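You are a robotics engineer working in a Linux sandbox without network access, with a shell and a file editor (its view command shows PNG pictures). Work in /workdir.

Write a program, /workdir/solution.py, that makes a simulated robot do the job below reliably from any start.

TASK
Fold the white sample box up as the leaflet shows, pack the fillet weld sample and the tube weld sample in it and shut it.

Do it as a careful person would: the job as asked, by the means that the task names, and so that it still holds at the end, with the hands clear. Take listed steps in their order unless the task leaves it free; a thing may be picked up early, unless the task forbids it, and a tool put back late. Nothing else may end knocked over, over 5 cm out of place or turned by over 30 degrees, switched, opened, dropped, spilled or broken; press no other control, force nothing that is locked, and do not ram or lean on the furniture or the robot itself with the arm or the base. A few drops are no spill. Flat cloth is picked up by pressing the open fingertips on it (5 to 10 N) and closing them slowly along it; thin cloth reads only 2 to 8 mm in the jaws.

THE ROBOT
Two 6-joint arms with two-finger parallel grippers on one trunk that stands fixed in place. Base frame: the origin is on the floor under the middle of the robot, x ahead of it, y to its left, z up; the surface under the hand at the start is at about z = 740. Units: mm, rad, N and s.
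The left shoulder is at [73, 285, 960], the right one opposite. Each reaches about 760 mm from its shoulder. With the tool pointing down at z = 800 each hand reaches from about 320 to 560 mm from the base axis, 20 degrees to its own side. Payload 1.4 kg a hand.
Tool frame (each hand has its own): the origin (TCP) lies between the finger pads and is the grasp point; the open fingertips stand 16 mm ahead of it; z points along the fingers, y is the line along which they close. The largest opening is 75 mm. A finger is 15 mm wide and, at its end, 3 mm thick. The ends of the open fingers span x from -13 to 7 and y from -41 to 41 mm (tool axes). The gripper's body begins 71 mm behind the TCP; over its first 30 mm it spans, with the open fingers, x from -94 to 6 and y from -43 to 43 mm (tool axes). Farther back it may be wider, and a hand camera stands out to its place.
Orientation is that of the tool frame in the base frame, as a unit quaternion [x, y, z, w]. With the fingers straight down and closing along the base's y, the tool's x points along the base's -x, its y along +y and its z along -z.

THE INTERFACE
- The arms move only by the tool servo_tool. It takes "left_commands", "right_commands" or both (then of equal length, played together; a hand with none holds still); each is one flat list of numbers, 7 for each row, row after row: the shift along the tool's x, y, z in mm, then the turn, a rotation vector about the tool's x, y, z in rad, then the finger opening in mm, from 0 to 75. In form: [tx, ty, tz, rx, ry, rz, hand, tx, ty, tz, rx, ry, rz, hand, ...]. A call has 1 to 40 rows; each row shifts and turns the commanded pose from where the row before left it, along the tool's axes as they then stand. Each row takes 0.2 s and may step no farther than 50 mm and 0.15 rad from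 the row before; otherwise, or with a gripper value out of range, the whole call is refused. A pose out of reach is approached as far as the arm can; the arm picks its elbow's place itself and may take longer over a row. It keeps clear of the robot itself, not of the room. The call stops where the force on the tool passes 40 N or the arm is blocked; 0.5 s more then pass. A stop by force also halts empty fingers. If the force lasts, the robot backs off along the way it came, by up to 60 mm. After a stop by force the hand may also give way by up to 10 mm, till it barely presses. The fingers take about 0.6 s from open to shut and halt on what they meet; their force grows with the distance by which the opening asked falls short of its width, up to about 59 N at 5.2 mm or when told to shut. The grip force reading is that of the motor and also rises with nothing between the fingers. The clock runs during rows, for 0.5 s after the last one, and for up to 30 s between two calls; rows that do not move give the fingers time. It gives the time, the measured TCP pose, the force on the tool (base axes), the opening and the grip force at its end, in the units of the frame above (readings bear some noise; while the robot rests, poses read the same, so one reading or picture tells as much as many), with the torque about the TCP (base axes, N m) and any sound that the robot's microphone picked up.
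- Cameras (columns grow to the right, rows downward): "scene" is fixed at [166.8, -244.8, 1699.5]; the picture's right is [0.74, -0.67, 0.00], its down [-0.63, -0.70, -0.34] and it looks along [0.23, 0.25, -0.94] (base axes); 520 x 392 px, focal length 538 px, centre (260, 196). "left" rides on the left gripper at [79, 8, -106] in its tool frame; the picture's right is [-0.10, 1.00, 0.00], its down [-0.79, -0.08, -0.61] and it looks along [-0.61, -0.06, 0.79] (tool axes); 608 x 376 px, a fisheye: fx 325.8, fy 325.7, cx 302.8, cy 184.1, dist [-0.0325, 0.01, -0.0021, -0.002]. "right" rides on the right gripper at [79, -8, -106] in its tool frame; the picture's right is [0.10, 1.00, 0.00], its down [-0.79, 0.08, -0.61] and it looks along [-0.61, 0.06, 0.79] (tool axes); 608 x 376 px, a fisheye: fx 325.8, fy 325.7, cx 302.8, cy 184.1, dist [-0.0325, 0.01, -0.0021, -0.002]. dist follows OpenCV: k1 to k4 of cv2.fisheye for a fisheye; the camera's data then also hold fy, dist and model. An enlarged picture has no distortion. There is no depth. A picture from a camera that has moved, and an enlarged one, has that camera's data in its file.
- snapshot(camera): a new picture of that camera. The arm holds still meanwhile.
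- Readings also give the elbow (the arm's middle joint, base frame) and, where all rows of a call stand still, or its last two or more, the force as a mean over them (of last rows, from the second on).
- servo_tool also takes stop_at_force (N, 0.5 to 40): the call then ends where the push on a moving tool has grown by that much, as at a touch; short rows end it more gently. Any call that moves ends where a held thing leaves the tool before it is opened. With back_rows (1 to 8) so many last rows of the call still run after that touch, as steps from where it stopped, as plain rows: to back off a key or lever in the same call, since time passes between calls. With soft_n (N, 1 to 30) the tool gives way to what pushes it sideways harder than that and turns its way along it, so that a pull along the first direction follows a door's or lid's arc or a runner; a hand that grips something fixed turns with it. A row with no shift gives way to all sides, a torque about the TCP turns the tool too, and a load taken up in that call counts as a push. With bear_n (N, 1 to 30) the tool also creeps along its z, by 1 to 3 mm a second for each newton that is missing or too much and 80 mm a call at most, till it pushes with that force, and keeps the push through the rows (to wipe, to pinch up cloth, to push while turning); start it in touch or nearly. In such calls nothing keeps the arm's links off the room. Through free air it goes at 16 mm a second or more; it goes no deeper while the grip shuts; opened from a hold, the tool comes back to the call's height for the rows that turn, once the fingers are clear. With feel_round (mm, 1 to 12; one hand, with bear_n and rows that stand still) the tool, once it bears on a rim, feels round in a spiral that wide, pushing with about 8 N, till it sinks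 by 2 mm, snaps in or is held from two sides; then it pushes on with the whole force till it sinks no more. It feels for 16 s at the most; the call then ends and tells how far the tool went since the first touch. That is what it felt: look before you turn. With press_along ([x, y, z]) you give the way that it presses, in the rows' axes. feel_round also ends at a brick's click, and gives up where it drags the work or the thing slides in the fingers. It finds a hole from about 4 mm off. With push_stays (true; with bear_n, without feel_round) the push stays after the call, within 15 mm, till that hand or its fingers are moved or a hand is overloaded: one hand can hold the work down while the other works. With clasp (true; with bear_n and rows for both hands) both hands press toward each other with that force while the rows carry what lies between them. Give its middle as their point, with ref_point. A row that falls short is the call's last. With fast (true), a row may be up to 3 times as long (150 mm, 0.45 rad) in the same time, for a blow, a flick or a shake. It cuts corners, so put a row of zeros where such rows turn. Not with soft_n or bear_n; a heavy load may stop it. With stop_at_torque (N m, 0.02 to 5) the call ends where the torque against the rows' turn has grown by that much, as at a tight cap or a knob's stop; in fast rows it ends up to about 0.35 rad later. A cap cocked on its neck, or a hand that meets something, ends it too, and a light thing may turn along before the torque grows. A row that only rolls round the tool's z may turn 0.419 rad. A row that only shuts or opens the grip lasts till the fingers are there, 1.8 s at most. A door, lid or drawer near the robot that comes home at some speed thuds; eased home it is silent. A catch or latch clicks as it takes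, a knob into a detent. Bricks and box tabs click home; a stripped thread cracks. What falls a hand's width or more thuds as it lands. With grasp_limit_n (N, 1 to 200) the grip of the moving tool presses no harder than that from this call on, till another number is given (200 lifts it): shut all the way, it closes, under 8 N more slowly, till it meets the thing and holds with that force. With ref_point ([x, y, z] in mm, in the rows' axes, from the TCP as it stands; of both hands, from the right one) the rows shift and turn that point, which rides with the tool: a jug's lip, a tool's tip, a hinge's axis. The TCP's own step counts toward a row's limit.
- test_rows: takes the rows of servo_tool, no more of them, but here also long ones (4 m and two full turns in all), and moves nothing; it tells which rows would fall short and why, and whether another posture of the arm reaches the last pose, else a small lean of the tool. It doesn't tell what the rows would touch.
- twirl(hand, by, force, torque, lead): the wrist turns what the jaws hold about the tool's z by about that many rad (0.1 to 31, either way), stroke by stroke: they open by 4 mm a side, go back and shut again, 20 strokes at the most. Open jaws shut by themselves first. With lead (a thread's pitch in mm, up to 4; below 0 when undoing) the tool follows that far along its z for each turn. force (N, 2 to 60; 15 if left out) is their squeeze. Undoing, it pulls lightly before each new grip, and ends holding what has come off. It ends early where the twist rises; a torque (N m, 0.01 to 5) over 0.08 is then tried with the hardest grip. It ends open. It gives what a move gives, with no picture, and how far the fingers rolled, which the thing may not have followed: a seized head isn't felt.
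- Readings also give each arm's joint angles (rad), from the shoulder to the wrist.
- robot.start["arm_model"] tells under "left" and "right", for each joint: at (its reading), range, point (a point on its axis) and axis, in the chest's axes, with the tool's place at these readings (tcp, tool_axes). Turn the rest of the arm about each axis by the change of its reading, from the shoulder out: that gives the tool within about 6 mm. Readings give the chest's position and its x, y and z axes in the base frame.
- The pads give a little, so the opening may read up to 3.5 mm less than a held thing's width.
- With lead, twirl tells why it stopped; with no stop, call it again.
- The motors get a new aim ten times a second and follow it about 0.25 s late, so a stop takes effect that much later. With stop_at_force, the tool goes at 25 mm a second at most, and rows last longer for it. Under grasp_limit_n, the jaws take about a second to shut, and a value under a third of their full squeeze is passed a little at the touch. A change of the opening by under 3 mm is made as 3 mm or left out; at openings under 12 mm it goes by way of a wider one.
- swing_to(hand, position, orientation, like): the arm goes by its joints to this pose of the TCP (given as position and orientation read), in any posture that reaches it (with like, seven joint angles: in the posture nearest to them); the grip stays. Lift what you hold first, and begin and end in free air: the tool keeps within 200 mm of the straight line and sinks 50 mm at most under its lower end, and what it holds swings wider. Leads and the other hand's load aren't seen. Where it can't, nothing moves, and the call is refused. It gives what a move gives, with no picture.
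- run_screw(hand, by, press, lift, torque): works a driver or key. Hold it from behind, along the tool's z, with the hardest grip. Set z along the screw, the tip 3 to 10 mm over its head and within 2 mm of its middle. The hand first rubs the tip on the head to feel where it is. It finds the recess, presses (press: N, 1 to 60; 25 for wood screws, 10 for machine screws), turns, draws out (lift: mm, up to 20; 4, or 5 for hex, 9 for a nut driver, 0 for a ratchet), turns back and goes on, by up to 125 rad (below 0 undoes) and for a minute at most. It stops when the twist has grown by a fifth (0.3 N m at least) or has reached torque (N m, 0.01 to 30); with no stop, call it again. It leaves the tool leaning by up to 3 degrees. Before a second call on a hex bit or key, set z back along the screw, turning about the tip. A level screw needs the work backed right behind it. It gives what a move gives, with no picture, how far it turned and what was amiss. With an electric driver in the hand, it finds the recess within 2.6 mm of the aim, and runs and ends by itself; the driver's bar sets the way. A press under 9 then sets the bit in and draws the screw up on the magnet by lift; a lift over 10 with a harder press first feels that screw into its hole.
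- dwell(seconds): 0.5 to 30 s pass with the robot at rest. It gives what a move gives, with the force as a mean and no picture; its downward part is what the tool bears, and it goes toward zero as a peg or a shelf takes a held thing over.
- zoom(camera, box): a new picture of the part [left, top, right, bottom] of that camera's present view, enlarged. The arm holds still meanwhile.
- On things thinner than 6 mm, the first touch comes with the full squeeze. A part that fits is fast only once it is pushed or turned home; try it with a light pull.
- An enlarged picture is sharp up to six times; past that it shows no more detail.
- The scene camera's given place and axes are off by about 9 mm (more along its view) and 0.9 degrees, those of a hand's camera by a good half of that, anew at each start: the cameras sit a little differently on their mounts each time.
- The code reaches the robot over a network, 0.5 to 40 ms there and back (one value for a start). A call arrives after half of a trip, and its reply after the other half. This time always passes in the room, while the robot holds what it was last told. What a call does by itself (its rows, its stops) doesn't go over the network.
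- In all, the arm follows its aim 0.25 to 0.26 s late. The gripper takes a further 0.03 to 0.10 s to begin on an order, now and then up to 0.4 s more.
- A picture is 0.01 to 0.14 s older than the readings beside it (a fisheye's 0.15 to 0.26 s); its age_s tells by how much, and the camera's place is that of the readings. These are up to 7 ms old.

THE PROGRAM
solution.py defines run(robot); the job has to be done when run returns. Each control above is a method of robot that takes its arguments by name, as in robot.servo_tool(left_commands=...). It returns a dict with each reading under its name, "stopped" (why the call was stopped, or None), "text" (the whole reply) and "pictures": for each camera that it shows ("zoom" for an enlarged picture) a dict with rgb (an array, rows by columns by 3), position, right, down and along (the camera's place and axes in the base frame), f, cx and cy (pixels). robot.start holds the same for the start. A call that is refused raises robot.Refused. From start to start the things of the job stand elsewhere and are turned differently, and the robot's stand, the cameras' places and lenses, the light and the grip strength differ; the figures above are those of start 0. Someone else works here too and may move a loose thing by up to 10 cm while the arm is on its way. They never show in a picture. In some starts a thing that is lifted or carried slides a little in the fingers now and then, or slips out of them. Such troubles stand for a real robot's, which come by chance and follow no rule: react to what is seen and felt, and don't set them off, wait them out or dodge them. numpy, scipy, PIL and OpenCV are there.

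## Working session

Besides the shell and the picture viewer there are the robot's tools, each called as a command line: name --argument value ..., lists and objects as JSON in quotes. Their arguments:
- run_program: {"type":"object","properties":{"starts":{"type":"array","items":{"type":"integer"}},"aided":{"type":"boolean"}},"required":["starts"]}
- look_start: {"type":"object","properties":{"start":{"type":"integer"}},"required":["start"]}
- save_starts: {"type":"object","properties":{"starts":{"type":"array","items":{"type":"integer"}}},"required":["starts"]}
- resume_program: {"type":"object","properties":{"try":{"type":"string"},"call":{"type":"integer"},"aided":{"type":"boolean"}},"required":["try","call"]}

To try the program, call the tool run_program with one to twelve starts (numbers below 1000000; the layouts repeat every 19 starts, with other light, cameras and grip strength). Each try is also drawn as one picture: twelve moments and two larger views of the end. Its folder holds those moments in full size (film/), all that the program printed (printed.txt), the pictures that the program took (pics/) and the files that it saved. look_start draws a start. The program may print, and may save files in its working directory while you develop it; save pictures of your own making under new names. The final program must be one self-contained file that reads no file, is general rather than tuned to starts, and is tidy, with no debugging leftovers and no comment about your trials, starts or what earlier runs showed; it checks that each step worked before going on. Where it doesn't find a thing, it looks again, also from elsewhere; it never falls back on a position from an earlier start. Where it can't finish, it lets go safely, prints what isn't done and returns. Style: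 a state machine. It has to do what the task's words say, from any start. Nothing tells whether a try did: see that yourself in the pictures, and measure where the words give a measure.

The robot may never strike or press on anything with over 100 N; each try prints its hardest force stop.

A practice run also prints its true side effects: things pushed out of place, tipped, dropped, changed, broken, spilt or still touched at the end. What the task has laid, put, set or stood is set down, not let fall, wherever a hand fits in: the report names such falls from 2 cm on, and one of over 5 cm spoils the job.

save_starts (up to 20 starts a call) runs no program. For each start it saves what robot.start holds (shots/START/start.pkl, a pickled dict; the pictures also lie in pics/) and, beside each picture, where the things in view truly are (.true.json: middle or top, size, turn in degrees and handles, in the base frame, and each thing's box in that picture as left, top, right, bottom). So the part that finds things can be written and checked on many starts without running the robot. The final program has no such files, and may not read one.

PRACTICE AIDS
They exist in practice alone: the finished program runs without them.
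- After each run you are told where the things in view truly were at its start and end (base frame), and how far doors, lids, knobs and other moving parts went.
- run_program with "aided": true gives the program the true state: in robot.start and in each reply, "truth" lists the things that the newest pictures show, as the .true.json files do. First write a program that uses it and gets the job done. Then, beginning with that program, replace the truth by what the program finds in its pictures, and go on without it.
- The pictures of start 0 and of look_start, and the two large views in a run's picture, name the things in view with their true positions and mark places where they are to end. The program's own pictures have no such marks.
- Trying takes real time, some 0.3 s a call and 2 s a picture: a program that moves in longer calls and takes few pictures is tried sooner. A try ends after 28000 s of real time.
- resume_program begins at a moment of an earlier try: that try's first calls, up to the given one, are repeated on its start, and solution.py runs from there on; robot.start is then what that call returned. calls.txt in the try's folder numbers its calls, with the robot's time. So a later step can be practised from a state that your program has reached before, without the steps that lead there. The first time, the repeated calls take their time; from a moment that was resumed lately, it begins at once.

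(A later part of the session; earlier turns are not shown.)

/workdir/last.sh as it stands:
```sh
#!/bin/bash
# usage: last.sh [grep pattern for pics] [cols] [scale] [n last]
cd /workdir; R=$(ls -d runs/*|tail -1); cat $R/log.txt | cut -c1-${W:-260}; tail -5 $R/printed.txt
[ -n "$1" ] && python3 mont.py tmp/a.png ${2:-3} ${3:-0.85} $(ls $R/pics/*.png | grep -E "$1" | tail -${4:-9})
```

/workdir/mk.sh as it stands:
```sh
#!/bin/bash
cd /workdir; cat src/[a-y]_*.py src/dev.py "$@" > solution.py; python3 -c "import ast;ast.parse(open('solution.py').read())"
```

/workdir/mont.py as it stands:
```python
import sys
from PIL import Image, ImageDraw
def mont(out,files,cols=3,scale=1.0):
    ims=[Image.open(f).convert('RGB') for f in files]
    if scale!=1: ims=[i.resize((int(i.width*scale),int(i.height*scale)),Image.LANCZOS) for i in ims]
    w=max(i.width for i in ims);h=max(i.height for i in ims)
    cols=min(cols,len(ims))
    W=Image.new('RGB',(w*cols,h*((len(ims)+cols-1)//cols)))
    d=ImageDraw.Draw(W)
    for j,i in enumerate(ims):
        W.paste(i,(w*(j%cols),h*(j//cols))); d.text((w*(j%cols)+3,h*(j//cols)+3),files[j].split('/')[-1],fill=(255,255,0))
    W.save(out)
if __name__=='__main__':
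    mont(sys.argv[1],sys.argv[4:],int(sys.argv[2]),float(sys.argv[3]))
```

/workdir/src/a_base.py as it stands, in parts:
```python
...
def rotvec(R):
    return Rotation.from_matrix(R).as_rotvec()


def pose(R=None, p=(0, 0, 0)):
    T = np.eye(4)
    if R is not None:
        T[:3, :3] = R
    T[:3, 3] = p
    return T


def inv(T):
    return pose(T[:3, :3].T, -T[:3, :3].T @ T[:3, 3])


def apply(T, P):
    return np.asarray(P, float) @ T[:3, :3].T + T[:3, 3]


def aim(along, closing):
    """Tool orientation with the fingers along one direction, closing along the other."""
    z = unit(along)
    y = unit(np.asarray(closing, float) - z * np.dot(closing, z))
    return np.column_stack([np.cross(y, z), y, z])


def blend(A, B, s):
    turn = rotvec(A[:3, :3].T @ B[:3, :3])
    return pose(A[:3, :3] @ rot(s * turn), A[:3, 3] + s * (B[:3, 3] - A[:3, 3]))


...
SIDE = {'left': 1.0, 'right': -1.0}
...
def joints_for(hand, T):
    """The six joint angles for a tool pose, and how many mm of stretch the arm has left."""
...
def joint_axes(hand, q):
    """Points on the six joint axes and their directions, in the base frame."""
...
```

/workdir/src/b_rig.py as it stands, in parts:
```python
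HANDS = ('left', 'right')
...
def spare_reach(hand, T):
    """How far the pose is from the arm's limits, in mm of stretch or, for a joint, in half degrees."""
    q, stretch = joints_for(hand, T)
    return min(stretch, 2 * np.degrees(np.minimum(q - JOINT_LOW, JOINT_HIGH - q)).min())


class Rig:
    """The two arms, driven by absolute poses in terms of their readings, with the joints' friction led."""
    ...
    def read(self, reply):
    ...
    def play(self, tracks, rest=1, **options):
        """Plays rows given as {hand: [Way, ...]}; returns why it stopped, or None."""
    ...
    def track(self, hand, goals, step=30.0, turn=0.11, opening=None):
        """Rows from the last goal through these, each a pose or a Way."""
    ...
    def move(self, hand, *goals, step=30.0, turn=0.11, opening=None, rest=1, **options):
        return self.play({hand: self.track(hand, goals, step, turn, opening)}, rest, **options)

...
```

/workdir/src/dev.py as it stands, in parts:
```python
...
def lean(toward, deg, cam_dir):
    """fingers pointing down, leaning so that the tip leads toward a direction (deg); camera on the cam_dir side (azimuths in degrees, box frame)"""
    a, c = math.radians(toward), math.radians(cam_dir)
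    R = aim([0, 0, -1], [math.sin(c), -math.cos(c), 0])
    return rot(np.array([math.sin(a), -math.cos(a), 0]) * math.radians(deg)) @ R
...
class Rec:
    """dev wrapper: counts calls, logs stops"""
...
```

View /workdir/tmp/a.png

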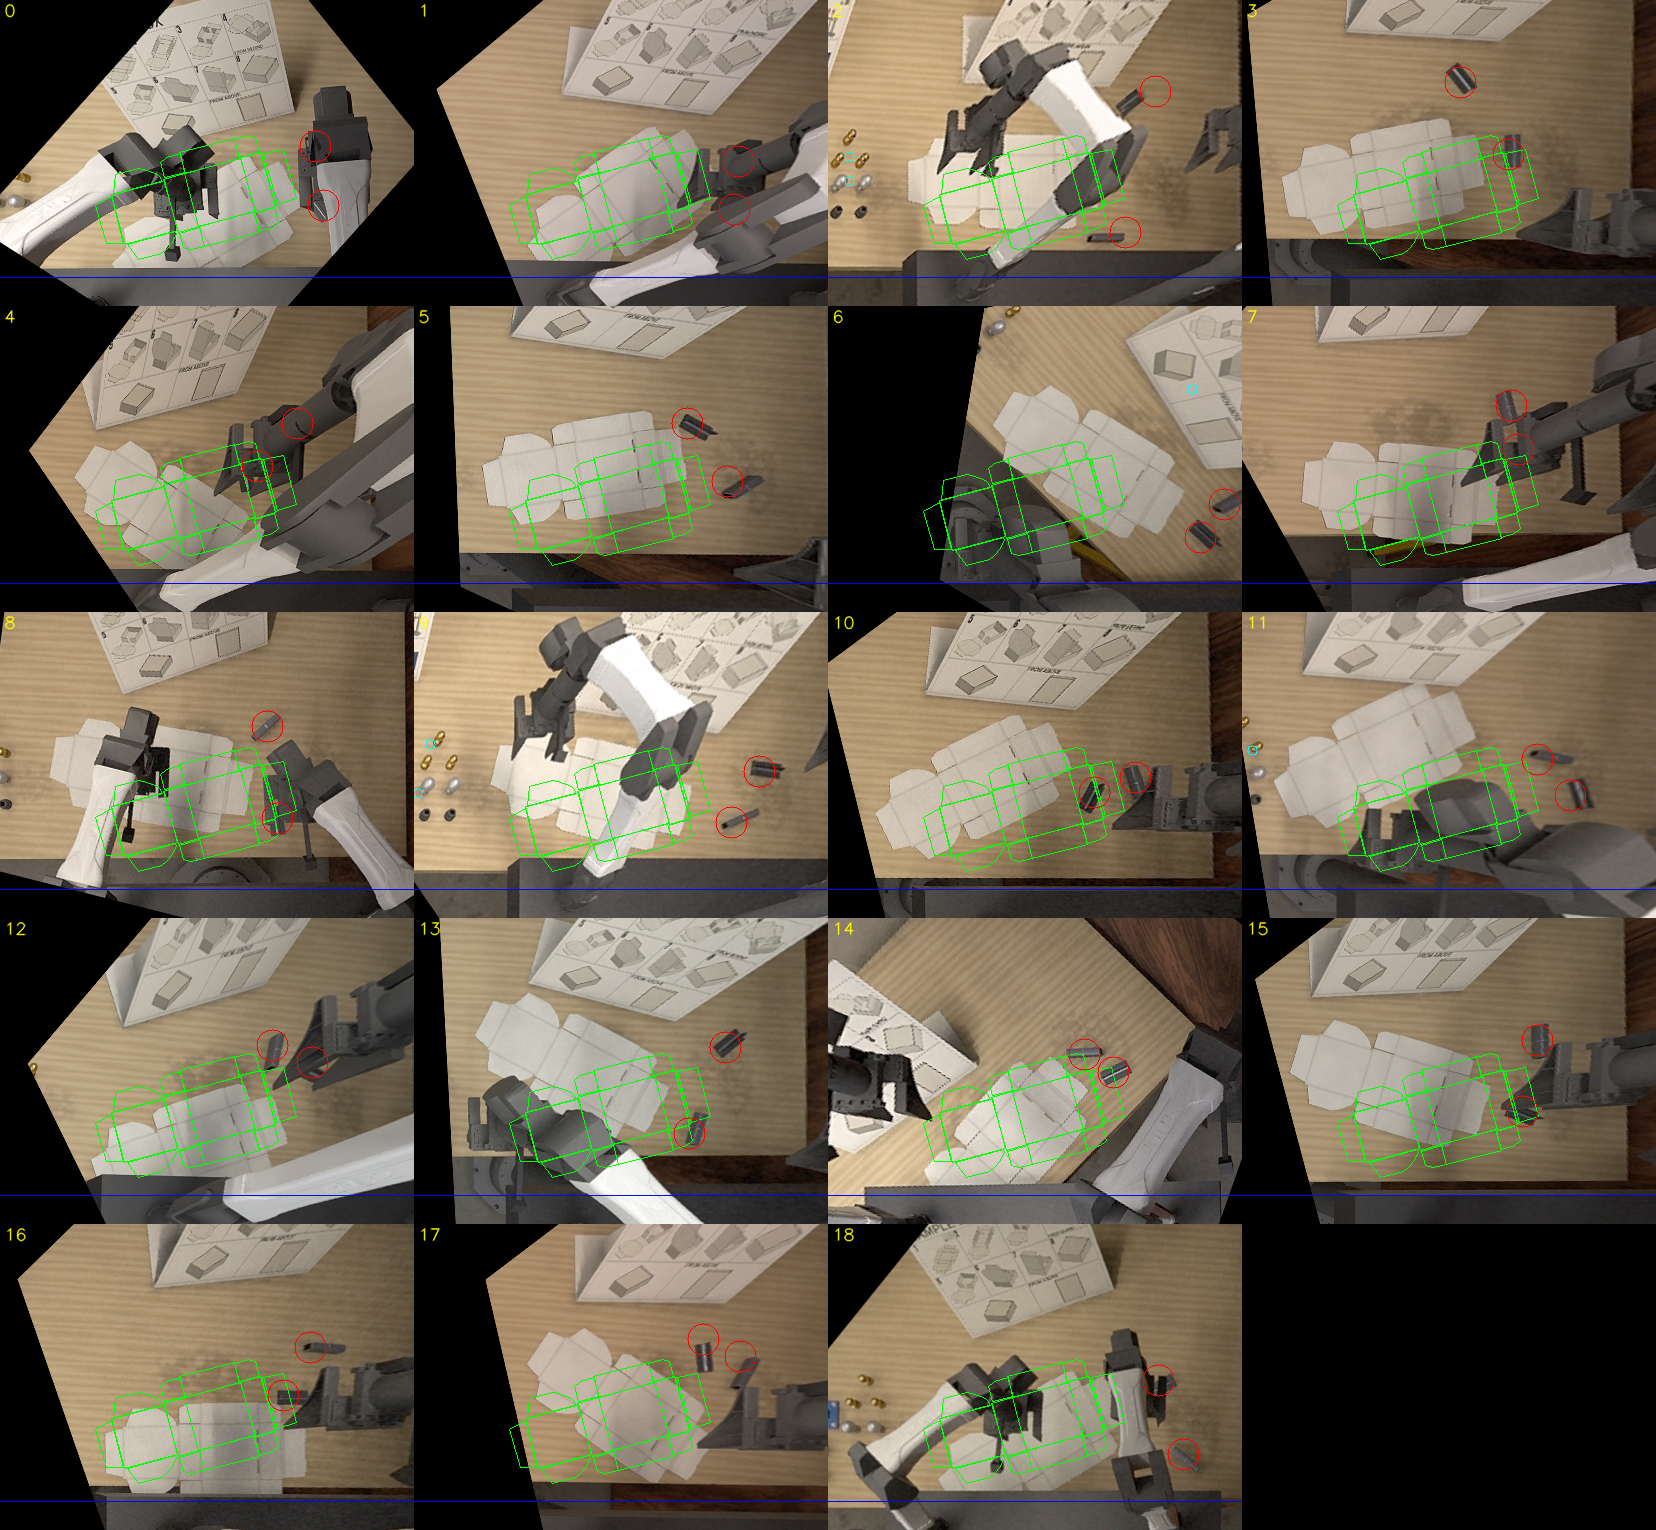

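```bash
cd /workdir
cat > exp6.py <<'E'


def run(robot):
    import re
    rig = Rig(Rec(robot)); rng = np.random.default_rng(0); out = []
    park = {'left': pose(aim([0,0,-1],[0,1,0]), [330, 300, 950]), 'right': pose(aim([0,0,-1],[0,1,0]), [330, -330, 950])}
    rig.play({h: rig.track(h, [park[h]]) for h in HANDS})
    def test(h, Ts, op):
        rows = []; last = rig.cmd[h]
        for T in Ts:
            s = inv(last) @ T; last = T; rows += [*map(float, s[:3, 3]), *map(float, rotvec(s[:3, :3])), float(op)]
        return robot.test_rows(**{h + '_commands': rows})['text']
    def rnd(h, p, maxlean=50):
        for _ in range(200):
            T = pose(lean(rng.uniform(0, 360), rng.uniform(0, maxlean), rng.uniform(0, 360)), p)
            if spare_reach(h, T) > 15: return T
    n = 0
    while n < 130:
        A = rnd('left', [rng.uniform(340, 400), rng.uniform(-20, 330), rng.uniform(760, 1000)])
        if A is None: continue
        B = A.copy(); B[0, 3] = 120
        if min(spare_reach('left', blend(A, B, s)) for s in (0, .3, .6, .75)) < 5: continue
        n += 1; out.append(dict(kind='body', A=A, B=B, text=test('left', [A, B], 30), at=dict(rig.at), cmd=dict(rig.cmd), width=dict(rig.width)))
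    for k in range(10):
        while True:
            T = rnd('right', [rng.uniform(340, 400), rng.uniform(-60, -20), 840])
            if T is not None and 'every' in test('right', [T], 0): break
        rig.move('right', T, opening=0 if k % 2 else 60)
        if k in (0, 5): rig.move('left', park['left'], opening=0 if k else 60)
        n = 0
        while n < 28:
            A = rnd('left', [rng.uniform(280, 480), 260, rng.uniform(820, 900)])
            if A is None: continue
            B = A.copy(); B[:3, 3] = T[:3, 3] + rng.uniform(-1, 1, 3) * (70, 10, 30) + (0, -20, 10)
            if min(spare_reach('left', blend(A, B, s)) for s in (0, .3, .6, .9)) < 5: continue
            n += 1; out.append(dict(kind='hand', A=A, B=B, text=test('left', [A, B], rig.opening['left']), at=dict(rig.at), cmd=dict(rig.cmd), width=dict(rig.width)))
        pickle.dump(out, open('map.pkl', 'wb'))
E
./mk.sh exp6.py
```

```text
(no output)
```

run_program --starts '[3]' --aided true

```text
start 3: the program ran to its end; ended at 53 s after 433 calls; force stops 0; side effects: none; picture: runs/015_start3/film.png
truly, at the start (base frame, mm): white sample box middle [408.0, 189.0, 741.0], turned 11.0 degrees; fillet weld sample middle [671.0, 43.0, 749.0], turned 39.0 degrees; white sample box inside top [408.0, 190.0, 743.0], turned 11.0 degrees; tube weld sample middle [470.0, -90.0, 751.0], turned 3.0 degrees; white sample box left side middle [304.0, 169.0, 741.0], turned to -0.0 degrees (shut 90.0, open 0.0); white sample box left front ear middle [325.0, 63.0, 741.0], turned to -0.0 degrees (shut 90.0, open 0.0); white sample box left back ear middle [284.0, 274.0, 741.0], turned to 0.0 degrees (shut 90.0, open 0.0); white sample box inner wall middle [441.0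, 17.0, 741.0], turned to -0.0 degrees (shut 90.0, open 0.0); white sample box front wall middle [429.0, 80.0, 741.0], turned to -0.0 degrees (shut 90.0, open 0.0); white sample box wall top middle [435.0, 48.0, 741.0], turned to -0.0 degrees (shut 90.0, open 0.0); white sample box back wall middle [387.0, 297.0, 741.0], turned to -0.0 degrees (shut 90.0, open 0.0); white sample box right side middle [512.0, 209.0, 741.0], turned to -0.0 degrees (shut 90.0, open 0.0); white sample box left lid wing middle [274.0, 386.0, 741.0], turned to 0.0 degrees (shut 90.0, open 0.0); white sample box right front ear middle [532.0, 103.0, 741.0], turned to -0.0 degrees (shut 90.0, open 0.0); white sample box right back ear middle [491.0, 314.0, 741.0], turned to 0.0 degrees (shut 90.0, open 0.0); white sample box lid middle [367.0, 401.0, 741.0], turned to 0.0 degrees (shut 90.0, open 0.0)
truly, at the end (base frame, mm): white sample box middle [408.0, 189.0, 741.0], turned 11.0 degrees; fillet weld sample middle [671.0, 43.0, 749.0], turned 39.0 degrees; white sample box inside top [408.0, 190.0, 743.0], turned 11.0 degrees; tube weld sample middle [470.0, -90.0, 751.0], turned 3.0 degrees; white sample box inner wall middle [441.0, 17.0, 741.0], turned to -0.0 degrees (shut 90.0, open 0.0); white sample box wall top middle [435.0, 48.0, 741.0], turned to -0.0 degrees (shut 90.0, open 0.0); white sample box front wall middle [429.0, 80.0, 741.0], turned to -0.0 degrees (shut 90.0, open 0.0); white sample box left front ear middle [325.0, 63.0, 741.0], turned to -0.0 degrees (shut 90.0, open 0.0); white sample box back wall middle [387.0, 297.0, 741.0], turned to -0.0 degrees (shut 90.0, open 0.0); white sample box left back ear middle [284.0, 274.0, 741.0], turned to 0.0 degrees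 (shut 90.0, open 0.0); white sample box right front ear middle [532.0, 103.0, 741.0], turned to -0.0 degrees (shut 90.0, open 0.0); white sample box left lid wing middle [274.0, 386.0, 741.0], turned to 0.0 degrees (shut 90.0, open 0.0); white sample box lid middle [367.0, 401.0, 741.0], turned to 0.0 degrees (shut 90.0, open 0.0); white sample box left side middle [304.0, 169.0, 741.0], turned to -0.0 degrees (shut 90.0, open 0.0); white sample box right back ear middle [491.0, 314.0, 741.0], turned to 0.0 degrees (shut 90.0, open 0.0); white sample box right lid wing middle [459.0, 422.0, 741.0], turned to 0.0 degrees (shut 90.0, open 0.0)
truly, parts that move: white sample box left side turns from 90 (shut) to 0 (open) degrees: -0 at the start, -0 to -0 on the way, -0 at the end; white sample box left front ear turns from 90 (shut) to 0 (open) degrees: -0 at the start, -0 to -0 on the way, -0 at the end; white sample box left back ear turns from 90 (shut) to 0 (open) degrees: 0 at the start, 0 to 0 on the way, 0 at the end; white sample box inner wall turns from 90 (shut) to 0 (open) degrees: -0 at the start, -0 to -0 on the way, -0 at the end; white sample box front wall turns from 90 (shut) to 0 (open) degrees: -0 at the start, -0 to -0 on the way, -0 at the end; white sample box wall top turns from 90 (shut) to 0 (open) degrees: -0 at the start, -0 to -0 on the way, -0 at the end; white sample box back wall turns from 90 (shut) to 0 (open) degrees: -0 at the start, -0 to -0 on the way, -0 at the end; white sample box right side turns from 90 (shut) to 0 (open) degrees: -0 at the start, -0 to -0 on the way, -0 at the end
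```

```bash
cd /workdir && ./last.sh; python3 - <<'E'
import pickle,glob,re,collections
D=pickle.load(open(sorted(glob.glob('runs/*/map.pkl'))[-1],'rb'))
c=collections.Counter((d['kind'],re.sub(r'[\d.]+ (mm|rad)','N',d['text'])[:200]) for d in D)
for k,v in c.most_common(14): print(v,k)
E
```

```text
97 ('hand', 'left hand would fall short: row 2 (row 2: the arm would meet the other arm; short by N and N; no clear posture reaches the last pose from here)')
89 ('body', "left hand would fall short: row 2 (row 2: the arm would meet the robot's body; short by N and N; no clear posture reaches the last pose from here)")
35 ('hand', 'every row is in reach')
32 ('body', 'every row is in reach')
9 ('hand', 'left hand would fall short: row 2 (row 2: the arm would meet the other arm; short by N and N; another posture of the arm reaches the last pose)')
2 ('body', 'left hand would fall short: row 2 (row 2: joint 4 at its end (1 is at the shoulder); short by N and N; no clear posture reaches the last pose from here)')
2 ('hand', 'left hand would fall short: row 2 (row 2: the arm would meet the other arm; short by N and N; no clear posture reaches the last pose from here; it does with the tool turned by [-0.122, -0.227, -0.017]')
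2 ('hand', 'left hand would fall short: row 2 (row 2: the arm would meet the other arm; short by N and N; no clear posture reaches the last pose from here; it does with the tool turned by [-0.192, -0.489, -0.035]')
2 ('hand', 'left hand would fall short: row 2 (row 2: the arm would meet the other arm; short by N and N; no clear posture reaches the last pose from here; it does with the tool turned by [-0.506, -0.105, -0.122]')
1 ('body', "left hand would fall short: row 2 (row 2: the arm would meet the robot's body; short by N and N; no clear posture reaches the last pose from here; it does with the tool turned by [0.227, 0.122, 0.0] r")
1 ('body', "left hand would fall short: row 2 (row 2: the arm would meet the robot's body; short by N and N; no clear posture reaches the last pose from here; it does with the tool turned by [-0.314, 0.419, -0.01")
1 ('body', "left hand would fall short: row 2 (row 2: the arm would meet the robot's body; short by N and N; no clear posture reaches the last pose from here; it does with the tool turned by [-0.017, 0.244, 0.087")
1 ('body', "left hand would fall short: row 2 (row 2: the arm would meet the robot's body; short by N and N; no clear posture reaches the last pose from here; it does with the tool turned by [0.07, 0.244, 0.035] ")
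1 ('body', "left hand would fall short: row 2 (row 2: the arm would meet the robot's body; short by N and N; no clear posture reaches the last pose from here; it does with the tool turned by [0.227, -0.07, 0.105]")
```

```bash
cd /workdir && cat > t8.py <<'E'
exec(open('viz.py').read())
from scipy.optimize import least_squares
D=pickle.load(open('runs/015_start3/map.pkl','rb'))
def balls(h,T,op,p):
    S=[];N=[]
    for s in (1,-1):
        for x,y,z,r in ((-2,1,10,6),(-3,3,-2,9),(-10,6,-22,14),(-8,12,-50,15),(-32,12,-48,16),(-58,14,-62,16)): S.append((x,s*(op/2+y),z,r+p[0]));N.append('finger')
        for x in (-14,-44,-74): S.append((x,s*p[1],-86,20+p[2]));N.append('body%d'%x)
    S+=[(-44,0,-120,p[3]),(-44,0,-166,p[4]),(p[5],8*SIDE[h],p[6],p[7]),(45,4*SIDE[h],-120,p[8])];N+=['motor','knuckle','cam','stalk']
    S=np.array(S,float);S[:,:3]=apply(T,S[:,:3])
    pts,ax=joint_axes(h,joints_for(h,T)[0])
    L=[(*pts[3],p[9]),(*(pts[3]+pts[4])/2,p[10]),(*(pts[4]+ax[4]*p[12]),p[13])]+[(*(pts[3]+(pts[2]-pts[3])*s),p[11]) for s in (.2,.4,.6,.8,1)];N+=['wrist','link','pitch']+['fore']*5
    return np.vstack([S,L]),N
def dist(d,T,p):
    a,N=balls('left',T,d['width']['left'] if d['kind']=='hand' else 75,p)
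    if d['kind']=='body':
        lo=np.array([-100,-450,p[15]]);hi=np.array([p[14],450,p[16]])
        e=np.maximum(lo-a[:,:3],a[:,:3]-hi);g=np.linalg.norm(np.maximum(e,0),axis=1)+np.minimum(e.max(1),0)-a[:,3]
        return g.min(),N[g.argmin()]
    b,_=balls('right',d['cmd']['right'],d['width']['right'],p)
    g=np.linalg.norm(a[:,None,:3]-b[None,:,:3],axis=2)-a[:,None,3]-b[None,:,3]-p[17]
    i,j=np.unravel_index(g.argmin(),g.shape);return g.min(),N[i]+'/'+N[j]
C=[];Fr=[]
for d in D:
    m=re.search(r'row 2: the arm would meet.*?short by ([\d.]+) mm',d['text'])
    L=np.linalg.norm(d['B'][:3,3]-d['A'][:3,3])
    if m: C.append((d,blend(d['A'],d['B'],1-float(m[1])/L)))
    elif 'every' in d['text']: Fr.append((d,d['B']))
p0=np.array([0,23,0,38,40,85,-112,20,12,40,35,35,0,35,140,860,900,10.])
def res(p): return np.r_[[dist(d,T,p)[0] for d,T in C],[min(0,dist(d,T,p)[0]) for d,T in Fr],(p-p0)*0.25]
r=least_squares(res,p0,loss='soft_l1',f_scale=4,diff_step=None,max_nfev=25);p=r.x;print(p)
for kind in ('body','hand'):
    v=[dist(d,T,p) for d,T in C if d['kind']==kind];a=np.array([x[0] for x in v]);print(kind,len(a),np.percentile(a,[0,5,25,50,75,95,100]))
    print([(round(x[0]),x[1]) for x in v if abs(x[0])>10]); import collections; print(collections.Counter(x[1] for x in v).most_common(12))
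    print('free',sorted((round(dist(d,T,p)[0]),dist(d,T,p)[1]) for d,T in Fr if d['kind']==kind)[:6])
E
python3 t8.py
```

```text
[ -11.8   51.5  -14.2    7.5   33.1   94.8 -125.7    4.     5.1   40.    66.4   22.5   -0.5   33.2  173.7  820.   898.8    6.4]
body 95 [-34.3 -19.1  -6.6   0.9   7.6  44.2  87.1]
[(74, 'finger'), (43, 'finger'), (40, 'finger'), (41, 'finger'), (37, 'finger'), (-12, 'finger'), (14, 'finger'), (-34, 'link'), (-13, 'body-14'), (42, 'finger'), (41, 'finger'), (-16, 'stalk'), (-15, 'finger'), (36, 'finger'), (47, 'finger'), (36, 'stalk'), (-11, 'finger'), (-20, 'knuckle'), (36, 'finger'), (64, 'finger'), (25, 'finger'), (-15, 'cam'), (-14, 'finger'), (43, 'finger'), (-31, 'cam'), (11, 'finger'), (22, 'finger'), (-17, 'knuckle'), (19, 'finger'), (25, 'finger'), (87, 'finger'), (-19, 'cam'), (52, 'finger'), (-12, 'finger'), (-23, 'finger'), (-15, 'finger'), (-14, 'cam'), (-29, 'knuckle')]
[('finger', 63), ('body-14', 8), ('body-74', 8), ('cam', 7), ('stalk', 4), ('knuckle', 3), ('link', 2)]
free [(-25, 'finger'), (-19, 'finger'), (-16, 'finger'), (-14, 'finger'), (-11, 'finger'), (0, 'finger')]
hand 244 [-17.9 -11.6  -4.7   0.4   5.7  21.7  44.5]
[(25, 'link/link'), (42, 'cam/link'), (11, 'cam/link'), (17, 'link/link'), (20, 'link/link'), (29, 'body-74/link'), (14, 'link/link'), (16, 'body-74/link'), (-17, 'link/link'), (-12, 'cam/link'), (-12, 'link/link'), (14, 'link/link'), (-14, 'body-74/body-14'), (45, 'link/cam'), (-11, 'link/link'), (-18, 'link/link'), (-13, 'link/link'), (34, 'link/cam'), (-14, 'link/cam'), (15, 'body-14/cam'), (18, 'link/cam'), (26, 'link/link'), (19, 'link/link'), (33, 'cam/link'), (18, 'link/link'), (13, 'link/link'), (11, 'link/link'), (28, 'link/link'), (19, 'link/link'), (29, 'link/link'), (11, 'link/link'), (-12, 'link/link'),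 (-11, 'link/link'), (-11, 'link/link'), (-13, 'link/link'), (-13, 'link/link'), (-12, 'link/link'), (-11, 'body-44/stalk'), (14, 'link/cam'), (-14, 'link/link'), (-14, 'cam/link'), (-10, 'finger/finger'), (22, 'link/body-14'), (10, 'body-44/body-14'), (20, 'body-74/finger'), (15, 'body-44/finger'), (-11, 'cam/link'), (26, 'link/body-74'), (-17, 'cam/link'), (22, 'link/body-74'), (26, 'finger/body-74'), (22, 'body-74/finger')]
[('link/link', 102), ('cam/link', 20), ('finger/finger', 19), ('finger/body-74', 12), ('link/cam', 9), ('body-74/finger', 7), ('body-44/body-14', 6), ('body-74/body-14', 6), ('body-74/stalk', 4), ('motor/cam', 4), ('body-44/stalk', 4), ('body-74/body-74', 3)]
free [(-11, 'finger/finger'), (-9, 'finger/finger'), (-9, 'finger/finger'), (-7, 'finger/finger'), (-5, 'body-44/body-44'), (-4, 'body-44/body-74')]
```

```bash
cd /workdir && sed -i 's/^r=least_squares.*/p=p0/; s/^for kind in .*/for kind in ():/' t8.py && cat >> t8.py <<'E'
rows=[]
for d,T in C:
    if d['kind']=='body':
        g,n=dist(d,T,p0); a,N=balls('left',T,30,p0); k=(a[:,0]-a[:,3]).argmin()
        rows.append((round(g),n,T[:3,3].round(),N[k],(a[k,:3]-[a[k,3],0,0]).round()))
for r in sorted(rows,key=lambda r:r[0])[::2]: print(*r)
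v=[dist(d,T,p0) for d,T in C if d['kind']=='hand']
import collections
G=collections.defaultdict(list)
for g,n in v: G['/'.join(sorted(n.split('/')))].append(round(g))
for k in sorted(G,key=lambda k:-len(G[k]))[:16]: print(k,len(G[k]),np.percentile(G[k],[0,25,50,75,100]))
E
python3 t8.py
```

```text
-38 cam [187. 233. 795.] cam [ 99. 142. 878.]
-29 cam [259. 218. 857.] fore [ -36.  363. 1201.]
-23 cam [203. 149. 804.] fore [  68.  256. 1221.]
-17 cam [248.  34. 822.] fore [  58.  185. 1205.]
-16 cam [220.  58. 828.] fore [  53.  251. 1221.]
-13 cam [189. 205. 825.] fore [  60.  296. 1224.]
-11 cam [168.  74. 770.] cam [128. 110. 905.]
-9 cam [199. 268. 803.] fore [  29.  299. 1224.]
-7 finger [169. 221. 901.] fore [  15.  314. 1221.]
-3 finger [203. 144. 841.] fore [  79.  205. 1208.]
-1 cam [205. 185. 789.] fore [ 101.  237. 1212.]
1 finger [192. 185. 874.] fore [  23.  303. 1223.]
2 finger [190. 289. 892.] fore [ -10.  276. 1217.]
3 cam [197. 284. 865.] fore [-127.  271. 1158.]
8 finger [206. 234. 874.] fore [ -68.  321. 1197.]
9 finger [150. 250. 931.] fore [ -45.  299. 1208.]
11 finger [224. 257. 872.] fore [  63.  249. 1220.]
12 finger [165. 326. 928.] fore [ -71.  263. 1194.]
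13 finger [203. 282. 890.] fore [-109.  371. 1160.]
13 finger [216.  68. 810.] fore [  87.  229. 1213.]
14 cam [183. 259. 814.] fore [  90.  276. 1219.]
15 finger [173.  50. 864.] fore [  29.  294. 1224.]
16 finger [225. 143. 813.] fore [  58.  263. 1222.]
16 cam [273. 185. 798.] fore [  45.  278. 1224.]
18 knuckle [257. 129. 770.] fore [ 120.   85. 1113.]
18 finger [186. 108. 863.] fore [ -16.  331. 1214.]
19 finger [202. 137. 858.] fore [  51.  277. 1224.]
19 finger [183. 184. 862.] fore [  38.  295. 1224.]
22 finger [259. -10. 818.] fore [  92.  156. 1185.]
24 finger [183. 304. 940.] fore [ -91.  253. 1181.]
24 finger [186. 250. 942.] fore [-115.  287. 1170.]
26 knuckle [247. 305. 808.] fore [  44.  287. 1224.]
27 finger [202. 282. 825.] fore [ 108.  332. 1215.]
29 finger [148. 271. 949.] fore [ -58.  336. 1200.]
29 finger [167. 273. 947.] fore [-182.  305. 1095.]
29 knuckle [282. -18. 768.] fore [  95.  141. 1175.]
30 finger [209. 279. 803.] fore [ 123.  304. 1212.]
31 finger [232. 268. 915.] fore [-120.  249. 1159.]
33 finger [238.  59. 790.] fore [  66.  246. 1220.]
34 finger [214. 308. 775.] fore [ 103.  323. 1217.]
35 finger [190. 322. 946.] fore [-125.  244. 1153.]
39 finger [170. 322. 948.] fore [ -67.  316. 1198.]
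41 body-74 [276.  14. 794.] fore [  95.  190. 1200.]
44 finger [230. 266. 761.] fore [  77.  304. 1222.]
44 finger [210. 251. 957.] fore [-197.  299. 1066.]
52 finger [162. 328. 966.] fore [ -92.  292. 1185.]
61 finger [158. 291. 984.] fore [-105.  246. 1169.]
74 finger [133. 285. 990.] fore [-133.  311. 1155.]
finger/finger 38 [-38. -28. -23. -13.  28.]
body-74/finger 36 [-34.  -24.5  -4.    2.8  39. ]
body-74/body-74 30 [-40. -23.  -7.  15.  48.]
cam/motor 29 [-49. -42. -29. -18.  33.]
body-14/body-74 18 [-32.   -6.5   9.5  15.2  32. ]
body-14/finger 16 [-37.  -31.8 -29.5 -22.    0. ]
cam/knuckle 10 [-16.  -10.   -2.5  24.   45. ]
body-74/cam 10 [-30.  -14.5  -8.5  24.8  31. ]
body-14/cam 9 [-36. -18. -12.  -3.  30.]
body-44/body-74 6 [-39.  -37.5 -31.5 -29.2 -27. ]
cam/stalk 6 [-29.  -15.5 -13.  -12.   -2. ]
cam/finger 6 [-26.  -17.2   3.   12.8  21. ]
body-74/motor 6 [-35.   -7.5   0.   14.2  22. ]
cam/cam 5 [-38. -37. -15.  -1.   5.]
body-44/cam 4 [-44.  -40.2 -36.  -31.  -25. ]
body-74/knuckle 3 [23.  26.5 30.  32.  34. ]
```

```bash
cd /workdir && cat > t9.py <<'E'
exec(open('t8.py').read().split('p0=np.array')[0])
from scipy.optimize import differential_evolution
def pack(L):
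    return dict(T=np.array([T for d,T in L]),J=np.array([joint_axes('left',joints_for('left',T)[0])[0] for d,T in L]),U=np.array([d['at']['right'] for d,T in L]),K=np.array([joint_axes('right',joints_for('right',d['at']['right'])[0])[0] for d,T in L]),wl=np.array([d['width']['left'] for d,T in L]),wr=np.array([d['width']['right'] for d,T in L]))
def ch(T,J,p,s):
    t=lambda v:T[:,:3,:3]@np.array(v,float)+T[:,:3,3]
    P=[];R=[]
    def seg(a,b,r,n=5):
        for u in np.linspace(0,1,n): P.append(a+(b-a)*u);R.append(r)
    seg(J[:,3]*.5+J[:,2]*.5,J[:,3],p[0],4);seg(J[:,3],J[:,4],p[1],3);seg(t((p[2],0,p[3])),t((p[4],0,p[5])),p[6]);seg(t((p[7],0,p[8])),t((p[9],0,p[10])),p[11],4);seg(t((p[12],8*s,p[13])),t((p[12],8*s,p[13])),p[14],1)
    return np.stack(P,1),np.array(R)
def dh(Q,p):
    a,ra=ch(Q['T'],Q['J'],p,1);b,rb=ch(Q['U'],Q['K'],p,-1)
    g=np.linalg.norm(a[:,:,None]-b[:,None],axis=3)-ra[:,None]-rb[None];g=g.reshape(len(g),-1)
    return g.min(1),g.argmin(1)
H=pack([c for c in C if c[0]['kind']=='hand']);HF=pack([c for c in Fr if c[0]['kind']=='hand'])
def res(p): return np.r_[dh(H,p)[0],np.minimum(0,dh(HF,p)[0]),(p-q0)*0.05]
best=None
rng=np.random.default_rng(0)
for k in range(12):
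    q0=np.array([40,45,-44,-166,-44,-70,50,-30,-60,-5,-5,25,79,-106,20.])
    r=least_squares(res,q0+rng.normal(0,15,15)*(k>0),loss='soft_l1',f_scale=2,max_nfev=60)
    if best is None or r.cost<best.cost: best=r
    print(round(r.cost),r.x.round())
g,i=dh(H,best.x);print(np.percentile(g,[0,5,25,50,75,95,100]));import collections;print(collections.Counter(np.r_[i//17,i%17]).most_common())
print([(round(a),b//17,b%17) for a,b in zip(g,i) if abs(a)>10])
E
python3 t9.py
```

```text
3382 [   5.   67.  -54. -181.  -50. -158.   62.  -31.  -66.   -7.   -3.    4.   67.  -98.   12.]
2621 [  39.   44.  -49. -170.  -38. -180.   66. -134.    3.   53.   26.   11.  104. -123.  -18.]
3255 [  25.   68.  -41. -166.  -57. -154.   55.  -79.  -47.   17.  -40.    5.  102. -116.  -18.]
3253 [  15.   68.    8. -136.  -62. -108.   21.  -80.  -60.  -22.   52.    9.   93. -111.  -10.]
3397 [  31.   68. -123. -216. -141. -220.  -20.   57.  -40.  -68.  -53.  -27.  167. -136.  -27.]
3277 [  24.   68.  -31. -168.  -18.  -70.    9.  -84.  -45.  -21.   -9.    7.   97. -113.  -13.]
5097 [  24.   69.    7. -183.  -91.  -22.   12.  -34.  -68.  -47.  -10. -130.   21. -107.  -37.]
3099 [  45.   39.  -38. -177.  -50. -167.   66.  -37.  -53.  -10.  -26.    3.   91. -109.   -6.]
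3308 [  25.   68.  -36. -188.  -75.  -63.   12.   -2.  -63.  -10.  -16.    5.   87. -102.   -2.]
3412 [  25.   68.  -51. -182.  -43. -170.   64.  -30. -106.   23.   61.   11.   67.  -96.   12.]
3279 [ -56.   68.   29. -135.   -9. -304.   11.  -54.  -47.   -4.   49.    8.  153. -125.  -33.]
3380 [  25.   68.  -69. -149.  -30. -141.   44.  -17.  -55.    2.   -7.    3.   90. -112.   -8.]
[-35.1 -11.1  -4.7   0.    5.2  15.2  49.2]
[(np.int64(7), 222), (np.int64(11), 144), (np.int64(15), 29), (np.int64(14), 25), (np.int64(16), 21), (np.int64(13), 19), (np.int64(12), 14), (np.int64(10), 5), (np.int64(9), 4), (np.int64(8), 3), (np.int64(4), 1), (np.int64(0), 1)]
[(13, np.int64(7), np.int64(7)), (12, np.int64(7), np.int64(7)), (19, np.int64(7), np.int64(7)), (10, np.int64(7), np.int64(7)), (18, np.int64(12), np.int64(7)), (-11, np.int64(11), np.int64(7)), (-12, np.int64(7), np.int64(7)), (15, np.int64(7), np.int64(11)), (-12, np.int64(15), np.int64(15)), (49, np.int64(7), np.int64(16)), (-10, np.int64(11), np.int64(11)), (-11, np.int64(11), np.int64(11)), (46, np.int64(7), np.int64(16)), (12, np.int64(7), np.int64(11)), (13, np.int64(7), np.int64(11)), (16, np.int64(11), np.int64(11)), (19, np.int64(7), np.int64(11)), (13, np.int64(7), np.int64(11)), (20, np.int64(7), np.int64(16)), (15, np.int64(7), np.int64(11)), (34, np.int64(16), np.int64(11)), (-14, np.int64(11), np.int64(11)), (-12, np.int64(11), np.int64(11)), (-12, np.int64(11), np.int64(8)), (-16, np.int64(7), np.int64(11)), (-11, np.int64(11), np.int64(11)), (17, np.int64(7), np.int64(11)), (-11, np.int64(11), np.int64(11)), (15, np.int64(7), np.int64(7)), (15, np.int64(11), np.int64(7)), (-13, np.int64(11), np.int64(7)), (-18, np.int64(7), np.int64(11)), (-10, np.int64(7), np.int64(7)), (14, np.int64(11), np.int64(7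)), (-14, np.int64(11), np.int64(7)), (-11, np.int64(7), np.int64(7)), (14, np.int64(7), np.int64(11)), (10, np.int64(7), np.int64(7)), (11, np.int64(11), np.int64(11)), (12, np.int64(11), np.int64(11)), (-11, np.int64(7), np.int64(11)), (-15, np.int64(7), np.int64(11)), (-10, np.int64(15), np.int64(15)), (-14, np.int64(7), np.int64(11)), (-10, np.int64(7), np.int64(7)), (-35, np.int64(7), np.int64(12)), (25, np.int64(7), np.int64(7)), (18, np.int64(13), np.int64(14)), (14, np.int64(11), np.int64(7)), (21, np.int64(7), np.int64(7)), (11, np.int64(7), np.int64(12))]
```

```bash
cd /workdir && cat > t10.py <<'E'
exec(open('t8.py').read().split('p0=np.array')[0])
for d,T in C[::14]:
    L=np.linalg.norm(d['B'][:3,3]-d['A'][:3,3]);g=np.linalg.norm(T[:3,3]-d['A'][:3,3])
    print('%.1f %.1f frac %.3f'%(L,g,g/L),[n for n in range(2,40) if abs(g/L*n-round(g/L*n))*L/n<0.6][:4],re.search(r'and ([\d.]+) rad',d['text'])[1])
E
python3 t10.py; python3 mont.py tmp/a.png 3 1 runs/015*/film/0[3578]*.png runs/015*/film/1[01]*.png
```

```text
258.2 210.2 frac 0.814 [16, 27, 32, 38] 0.0
278.7 133.7 frac 0.480 [23, 25, 27] 0.0
224.0 134.0 frac 0.598 [5, 10, 15, 20] 0.0
221.7 138.7 frac 0.626 [8, 16, 24, 32] 0.0
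235.1 123.1 frac 0.524 [21, 23] 0.0
250.7 145.7 frac 0.581 [12, 19, 24, 31] 0.0
220.2 128.2 frac 0.582 [12, 24, 31, 36] 0.0
318.6 116.6 frac 0.366 [30] 0.0
326.1 96.1 frac 0.295 [17, 27, 34] 0.0
332.7 198.7 frac 0.597 [] 0.0
304.9 214.9 frac 0.705 [17, 27, 34] 0.0
338.2 173.2 frac 0.512 [37, 39] 0.0
328.5 174.5 frac 0.531 [32] 0.0
315.2 200.2 frac 0.635 [11, 22, 30, 33] 0.0
351.2 184.2 frac 0.524 [21] 0.0
323.6 213.6 frac 0.660 [] 0.0
315.1 215.1 frac 0.683 [19, 22, 38] 0.0
317.7 108.7 frac 0.342 [32, 35, 38] 0.0
304.7 143.7 frac 0.472 [17, 34, 36] 0.0
315.8 177.8 frac 0.563 [16, 32, 39] 0.0
315.8 138.8 frac 0.439 [25, 34] 0.0
323.6 216.6 frac 0.669 [] 0.0
323.8 244.8 frac 0.756 [33, 37] 0.0
326.9 190.9 frac 0.584 [12, 24, 36] 0.0
361.6 231.6 frac 0.640 [25, 36, 39] 0.0
```

View /workdir/tmp/a.png

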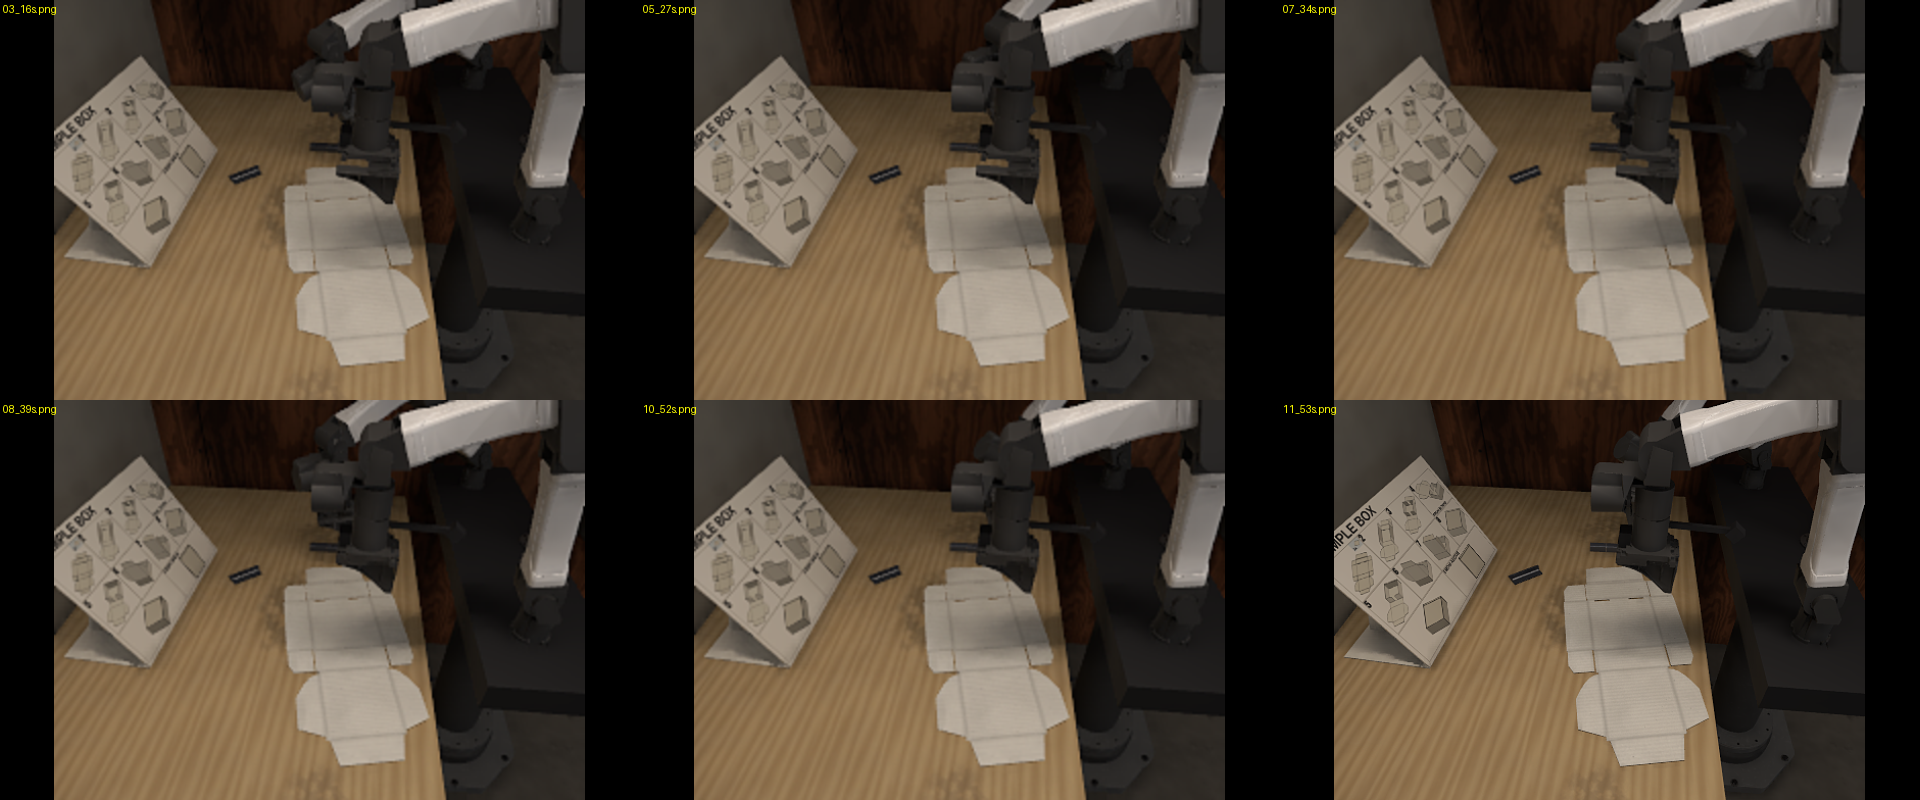

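```bash
cd /workdir && cat > t9.py <<'E'
exec(open('t8.py').read().split('p0=np.array')[0])
def arm(h,Ts,w):
    Ts=np.array(Ts);JA=[joint_axes(h,joints_for(h,T)[0]) for T in Ts];J=np.array([a for a,b in JA]);A=np.array([b for a,b in JA])
    link=(J[:,4]-J[:,3])/74
    return dict(T=Ts,J=J,L=np.stack([-A[:,4],A[:,3],link],2),w=np.array(w),s=SIDE[h])
def pack(L): return arm('left',[T for d,T in L],[d['width']['left'] for d,T in L]),arm('right',[d['at']['right'] for d,T in L],[d['width']['right'] for d,T in L])
FING=np.array([(-2,1,9,6),(-6,4,-15,10),(-10,12,-50,14),(-35,12,-48,14),(-60,14,-62,12.)])
BODY=np.array([(-14,25,-84,18),(-44,25,-84,18),(-78,25,-80,15.)])
MID=np.array([(-44,0,-120,30),(-44,0,-166,32),(85,0,-112,10),(40,0,-120,5.)])
LINK=np.array([(55,0,0,35),(45,0,-45,25),(0,0,-74,36.)])
q0=np.r_[FING.ravel(),BODY.ravel(),MID.ravel(),LINK.ravel(),35,  150,840,890, 5, 50,100, 60]
def ch(a,p):
    f,b,m,l=p[:20].reshape(-1,4),p[20:32].reshape(-1,4),p[32:48].reshape(-1,4),p[48:60].reshape(-1,4);n=len(a['T'])
    loc=np.concatenate([f[None,:,:3]*[1,s,1]+a['w'][:,None,None]*[0,s/2,0] for s in (1,-1)]+[np.broadcast_to(x,(n,)+x.shape) for x in (b[:,:3],b[:,:3]*[1,-1,1],m[:,:3]*[1,a['s'],1])],1)
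    P=np.einsum('nij,nkj->nki',a['T'][:,:3,:3],loc)+a['T'][:,None,:3,3]
    Q=np.einsum('nij,kj->nki',a['L'],l[:,:3])+a['J'][:,4,None]
    F=np.stack([a['J'][:,3]+(a['J'][:,2]-a['J'][:,3])*u for u in (.2,.4,.6)],1)
    return np.concatenate([P,Q,F],1),np.r_[f[:,3],f[:,3],b[:,3],b[:,3],m[:,3],l[:,3],[p[60]]*3]
def dh(Q,p):
    a,ra=ch(Q[0],p);b,rb=ch(Q[1],p)
    g=np.linalg.norm(a[:,:,None]-b[:,None],axis=3)-ra[:,None]-rb[None]-p[64];g=g.reshape(len(g),-1)
    return g.min(1),g.argmin(1)
def db(Q,p):
    a,r=ch(Q[0],p);e=np.maximum(np.array([-100,-450,p[62]])-a,a-np.array([p[61],450,p[63]]))
    g=np.linalg.norm(np.maximum(e,0),axis=2)+np.minimum(e.max(2),0)-r
    e=np.stack([np.hypot(a[...,0]-60,a[...,1]-300)-p[65],a[...,2]-900-p[66],880-a[...,2]],2);g2=np.linalg.norm(np.maximum(e,0),axis=2)+np.minimum(e.max(2),0)-r
    g3=np.where(a[...,2]<880,np.hypot(a[...,0],a[...,1])-p[67]-r,999)
    g=np.concatenate([g,g2,g3],1)
    return g.min(1),g.argmin(1)
H,HF,Bo,BF=[pack([c for c in L if c[0]['kind']==k]) for k in ('hand','body') for L in (C,Fr)]
def res(p): return np.r_[dh(H,p)[0],np.minimum(0,dh(HF,p)[0]),db(Bo,p)[0],np.minimum(0,db(BF,p)[0]),(p-q0)*np.r_[[0.3]*61,[0.03]*7]]
r=least_squares(res,q0,loss='soft_l1',f_scale=3,max_nfev=80);p=r.x;print(r.cost);print(p[:60].reshape(-1,4).round().tolist(),p[60:].round())
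g,i=dh(H,p);print(np.percentile(g,[0,5,25,50,75,95,100]),dh(HF,p)[0].min())
print([(round(a),int(b//26),int(b%26)) for a,b in zip(g,i) if abs(a)>10])
g,i=db(Bo,p);print(np.percentile(g,[0,5,25,50,75,95,100]),db(BF,p)[0].min())
print([(round(a),int(b//26),int(b%26),T[:3,3].round().tolist()) for a,b,T in zip(g,i,Bo[0]['T']) if abs(a)>10])
E
python3 t9.py
```

```text
2008.9937686078497
[[7.0, -9.0, 4.0, 5.0], [-4.0, 9.0, -3.0, 10.0], [-0.0, 20.0, -58.0, 8.0], [-36.0, 16.0, -46.0, 9.0], [-58.0, 28.0, -78.0, 7.0], [-15.0, 43.0, -94.0, 11.0], [-51.0, 33.0, -101.0, 8.0], [-98.0, 30.0, -74.0, 11.0], [-44.0, -5.0, -152.0, 30.0], [-54.0, 11.0, -159.0, 35.0], [88.0, 3.0, -129.0, 13.0], [40.0, -2.0, -116.0, 11.0], [73.0, -1.0, 0.0, 36.0], [53.0, -2.0, -43.0, 30.0], [8.0, -2.0, -64.0, 50.0]] [ 26. 164. 823. 865.  -6.  57. 123.  60.]
[-10.8  -6.2  -1.9   0.1   2.7   5.8  12.7] -7.383957144562614
[(-11, 20, 20), (13, 17, 20), (-10, 13, 20)]
[-17.7  -5.8  -2.   -0.3   2.   10.8  28.1] -8.564823477052212
[(15, 0, 2, [168.0, 74.0, 770.0]), (28, 1, 5, [148.0, 271.0, 949.0]), (11, 1, 7, [172.0, 282.0, 895.0]), (14, 1, 18, [210.0, 208.0, 826.0]), (10, 1, 3, [190.0, 289.0, 892.0]), (-18, 1, 18, [243.0, 247.0, 818.0]), (10, 1, 1, [150.0, 250.0, 931.0]), (17, 1, 19, [165.0, 326.0, 928.0]), (11, 0, 15, [259.0, -10.0, 818.0]), (-15, 1, 18, [175.0, 173.0, 853.0])]
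```

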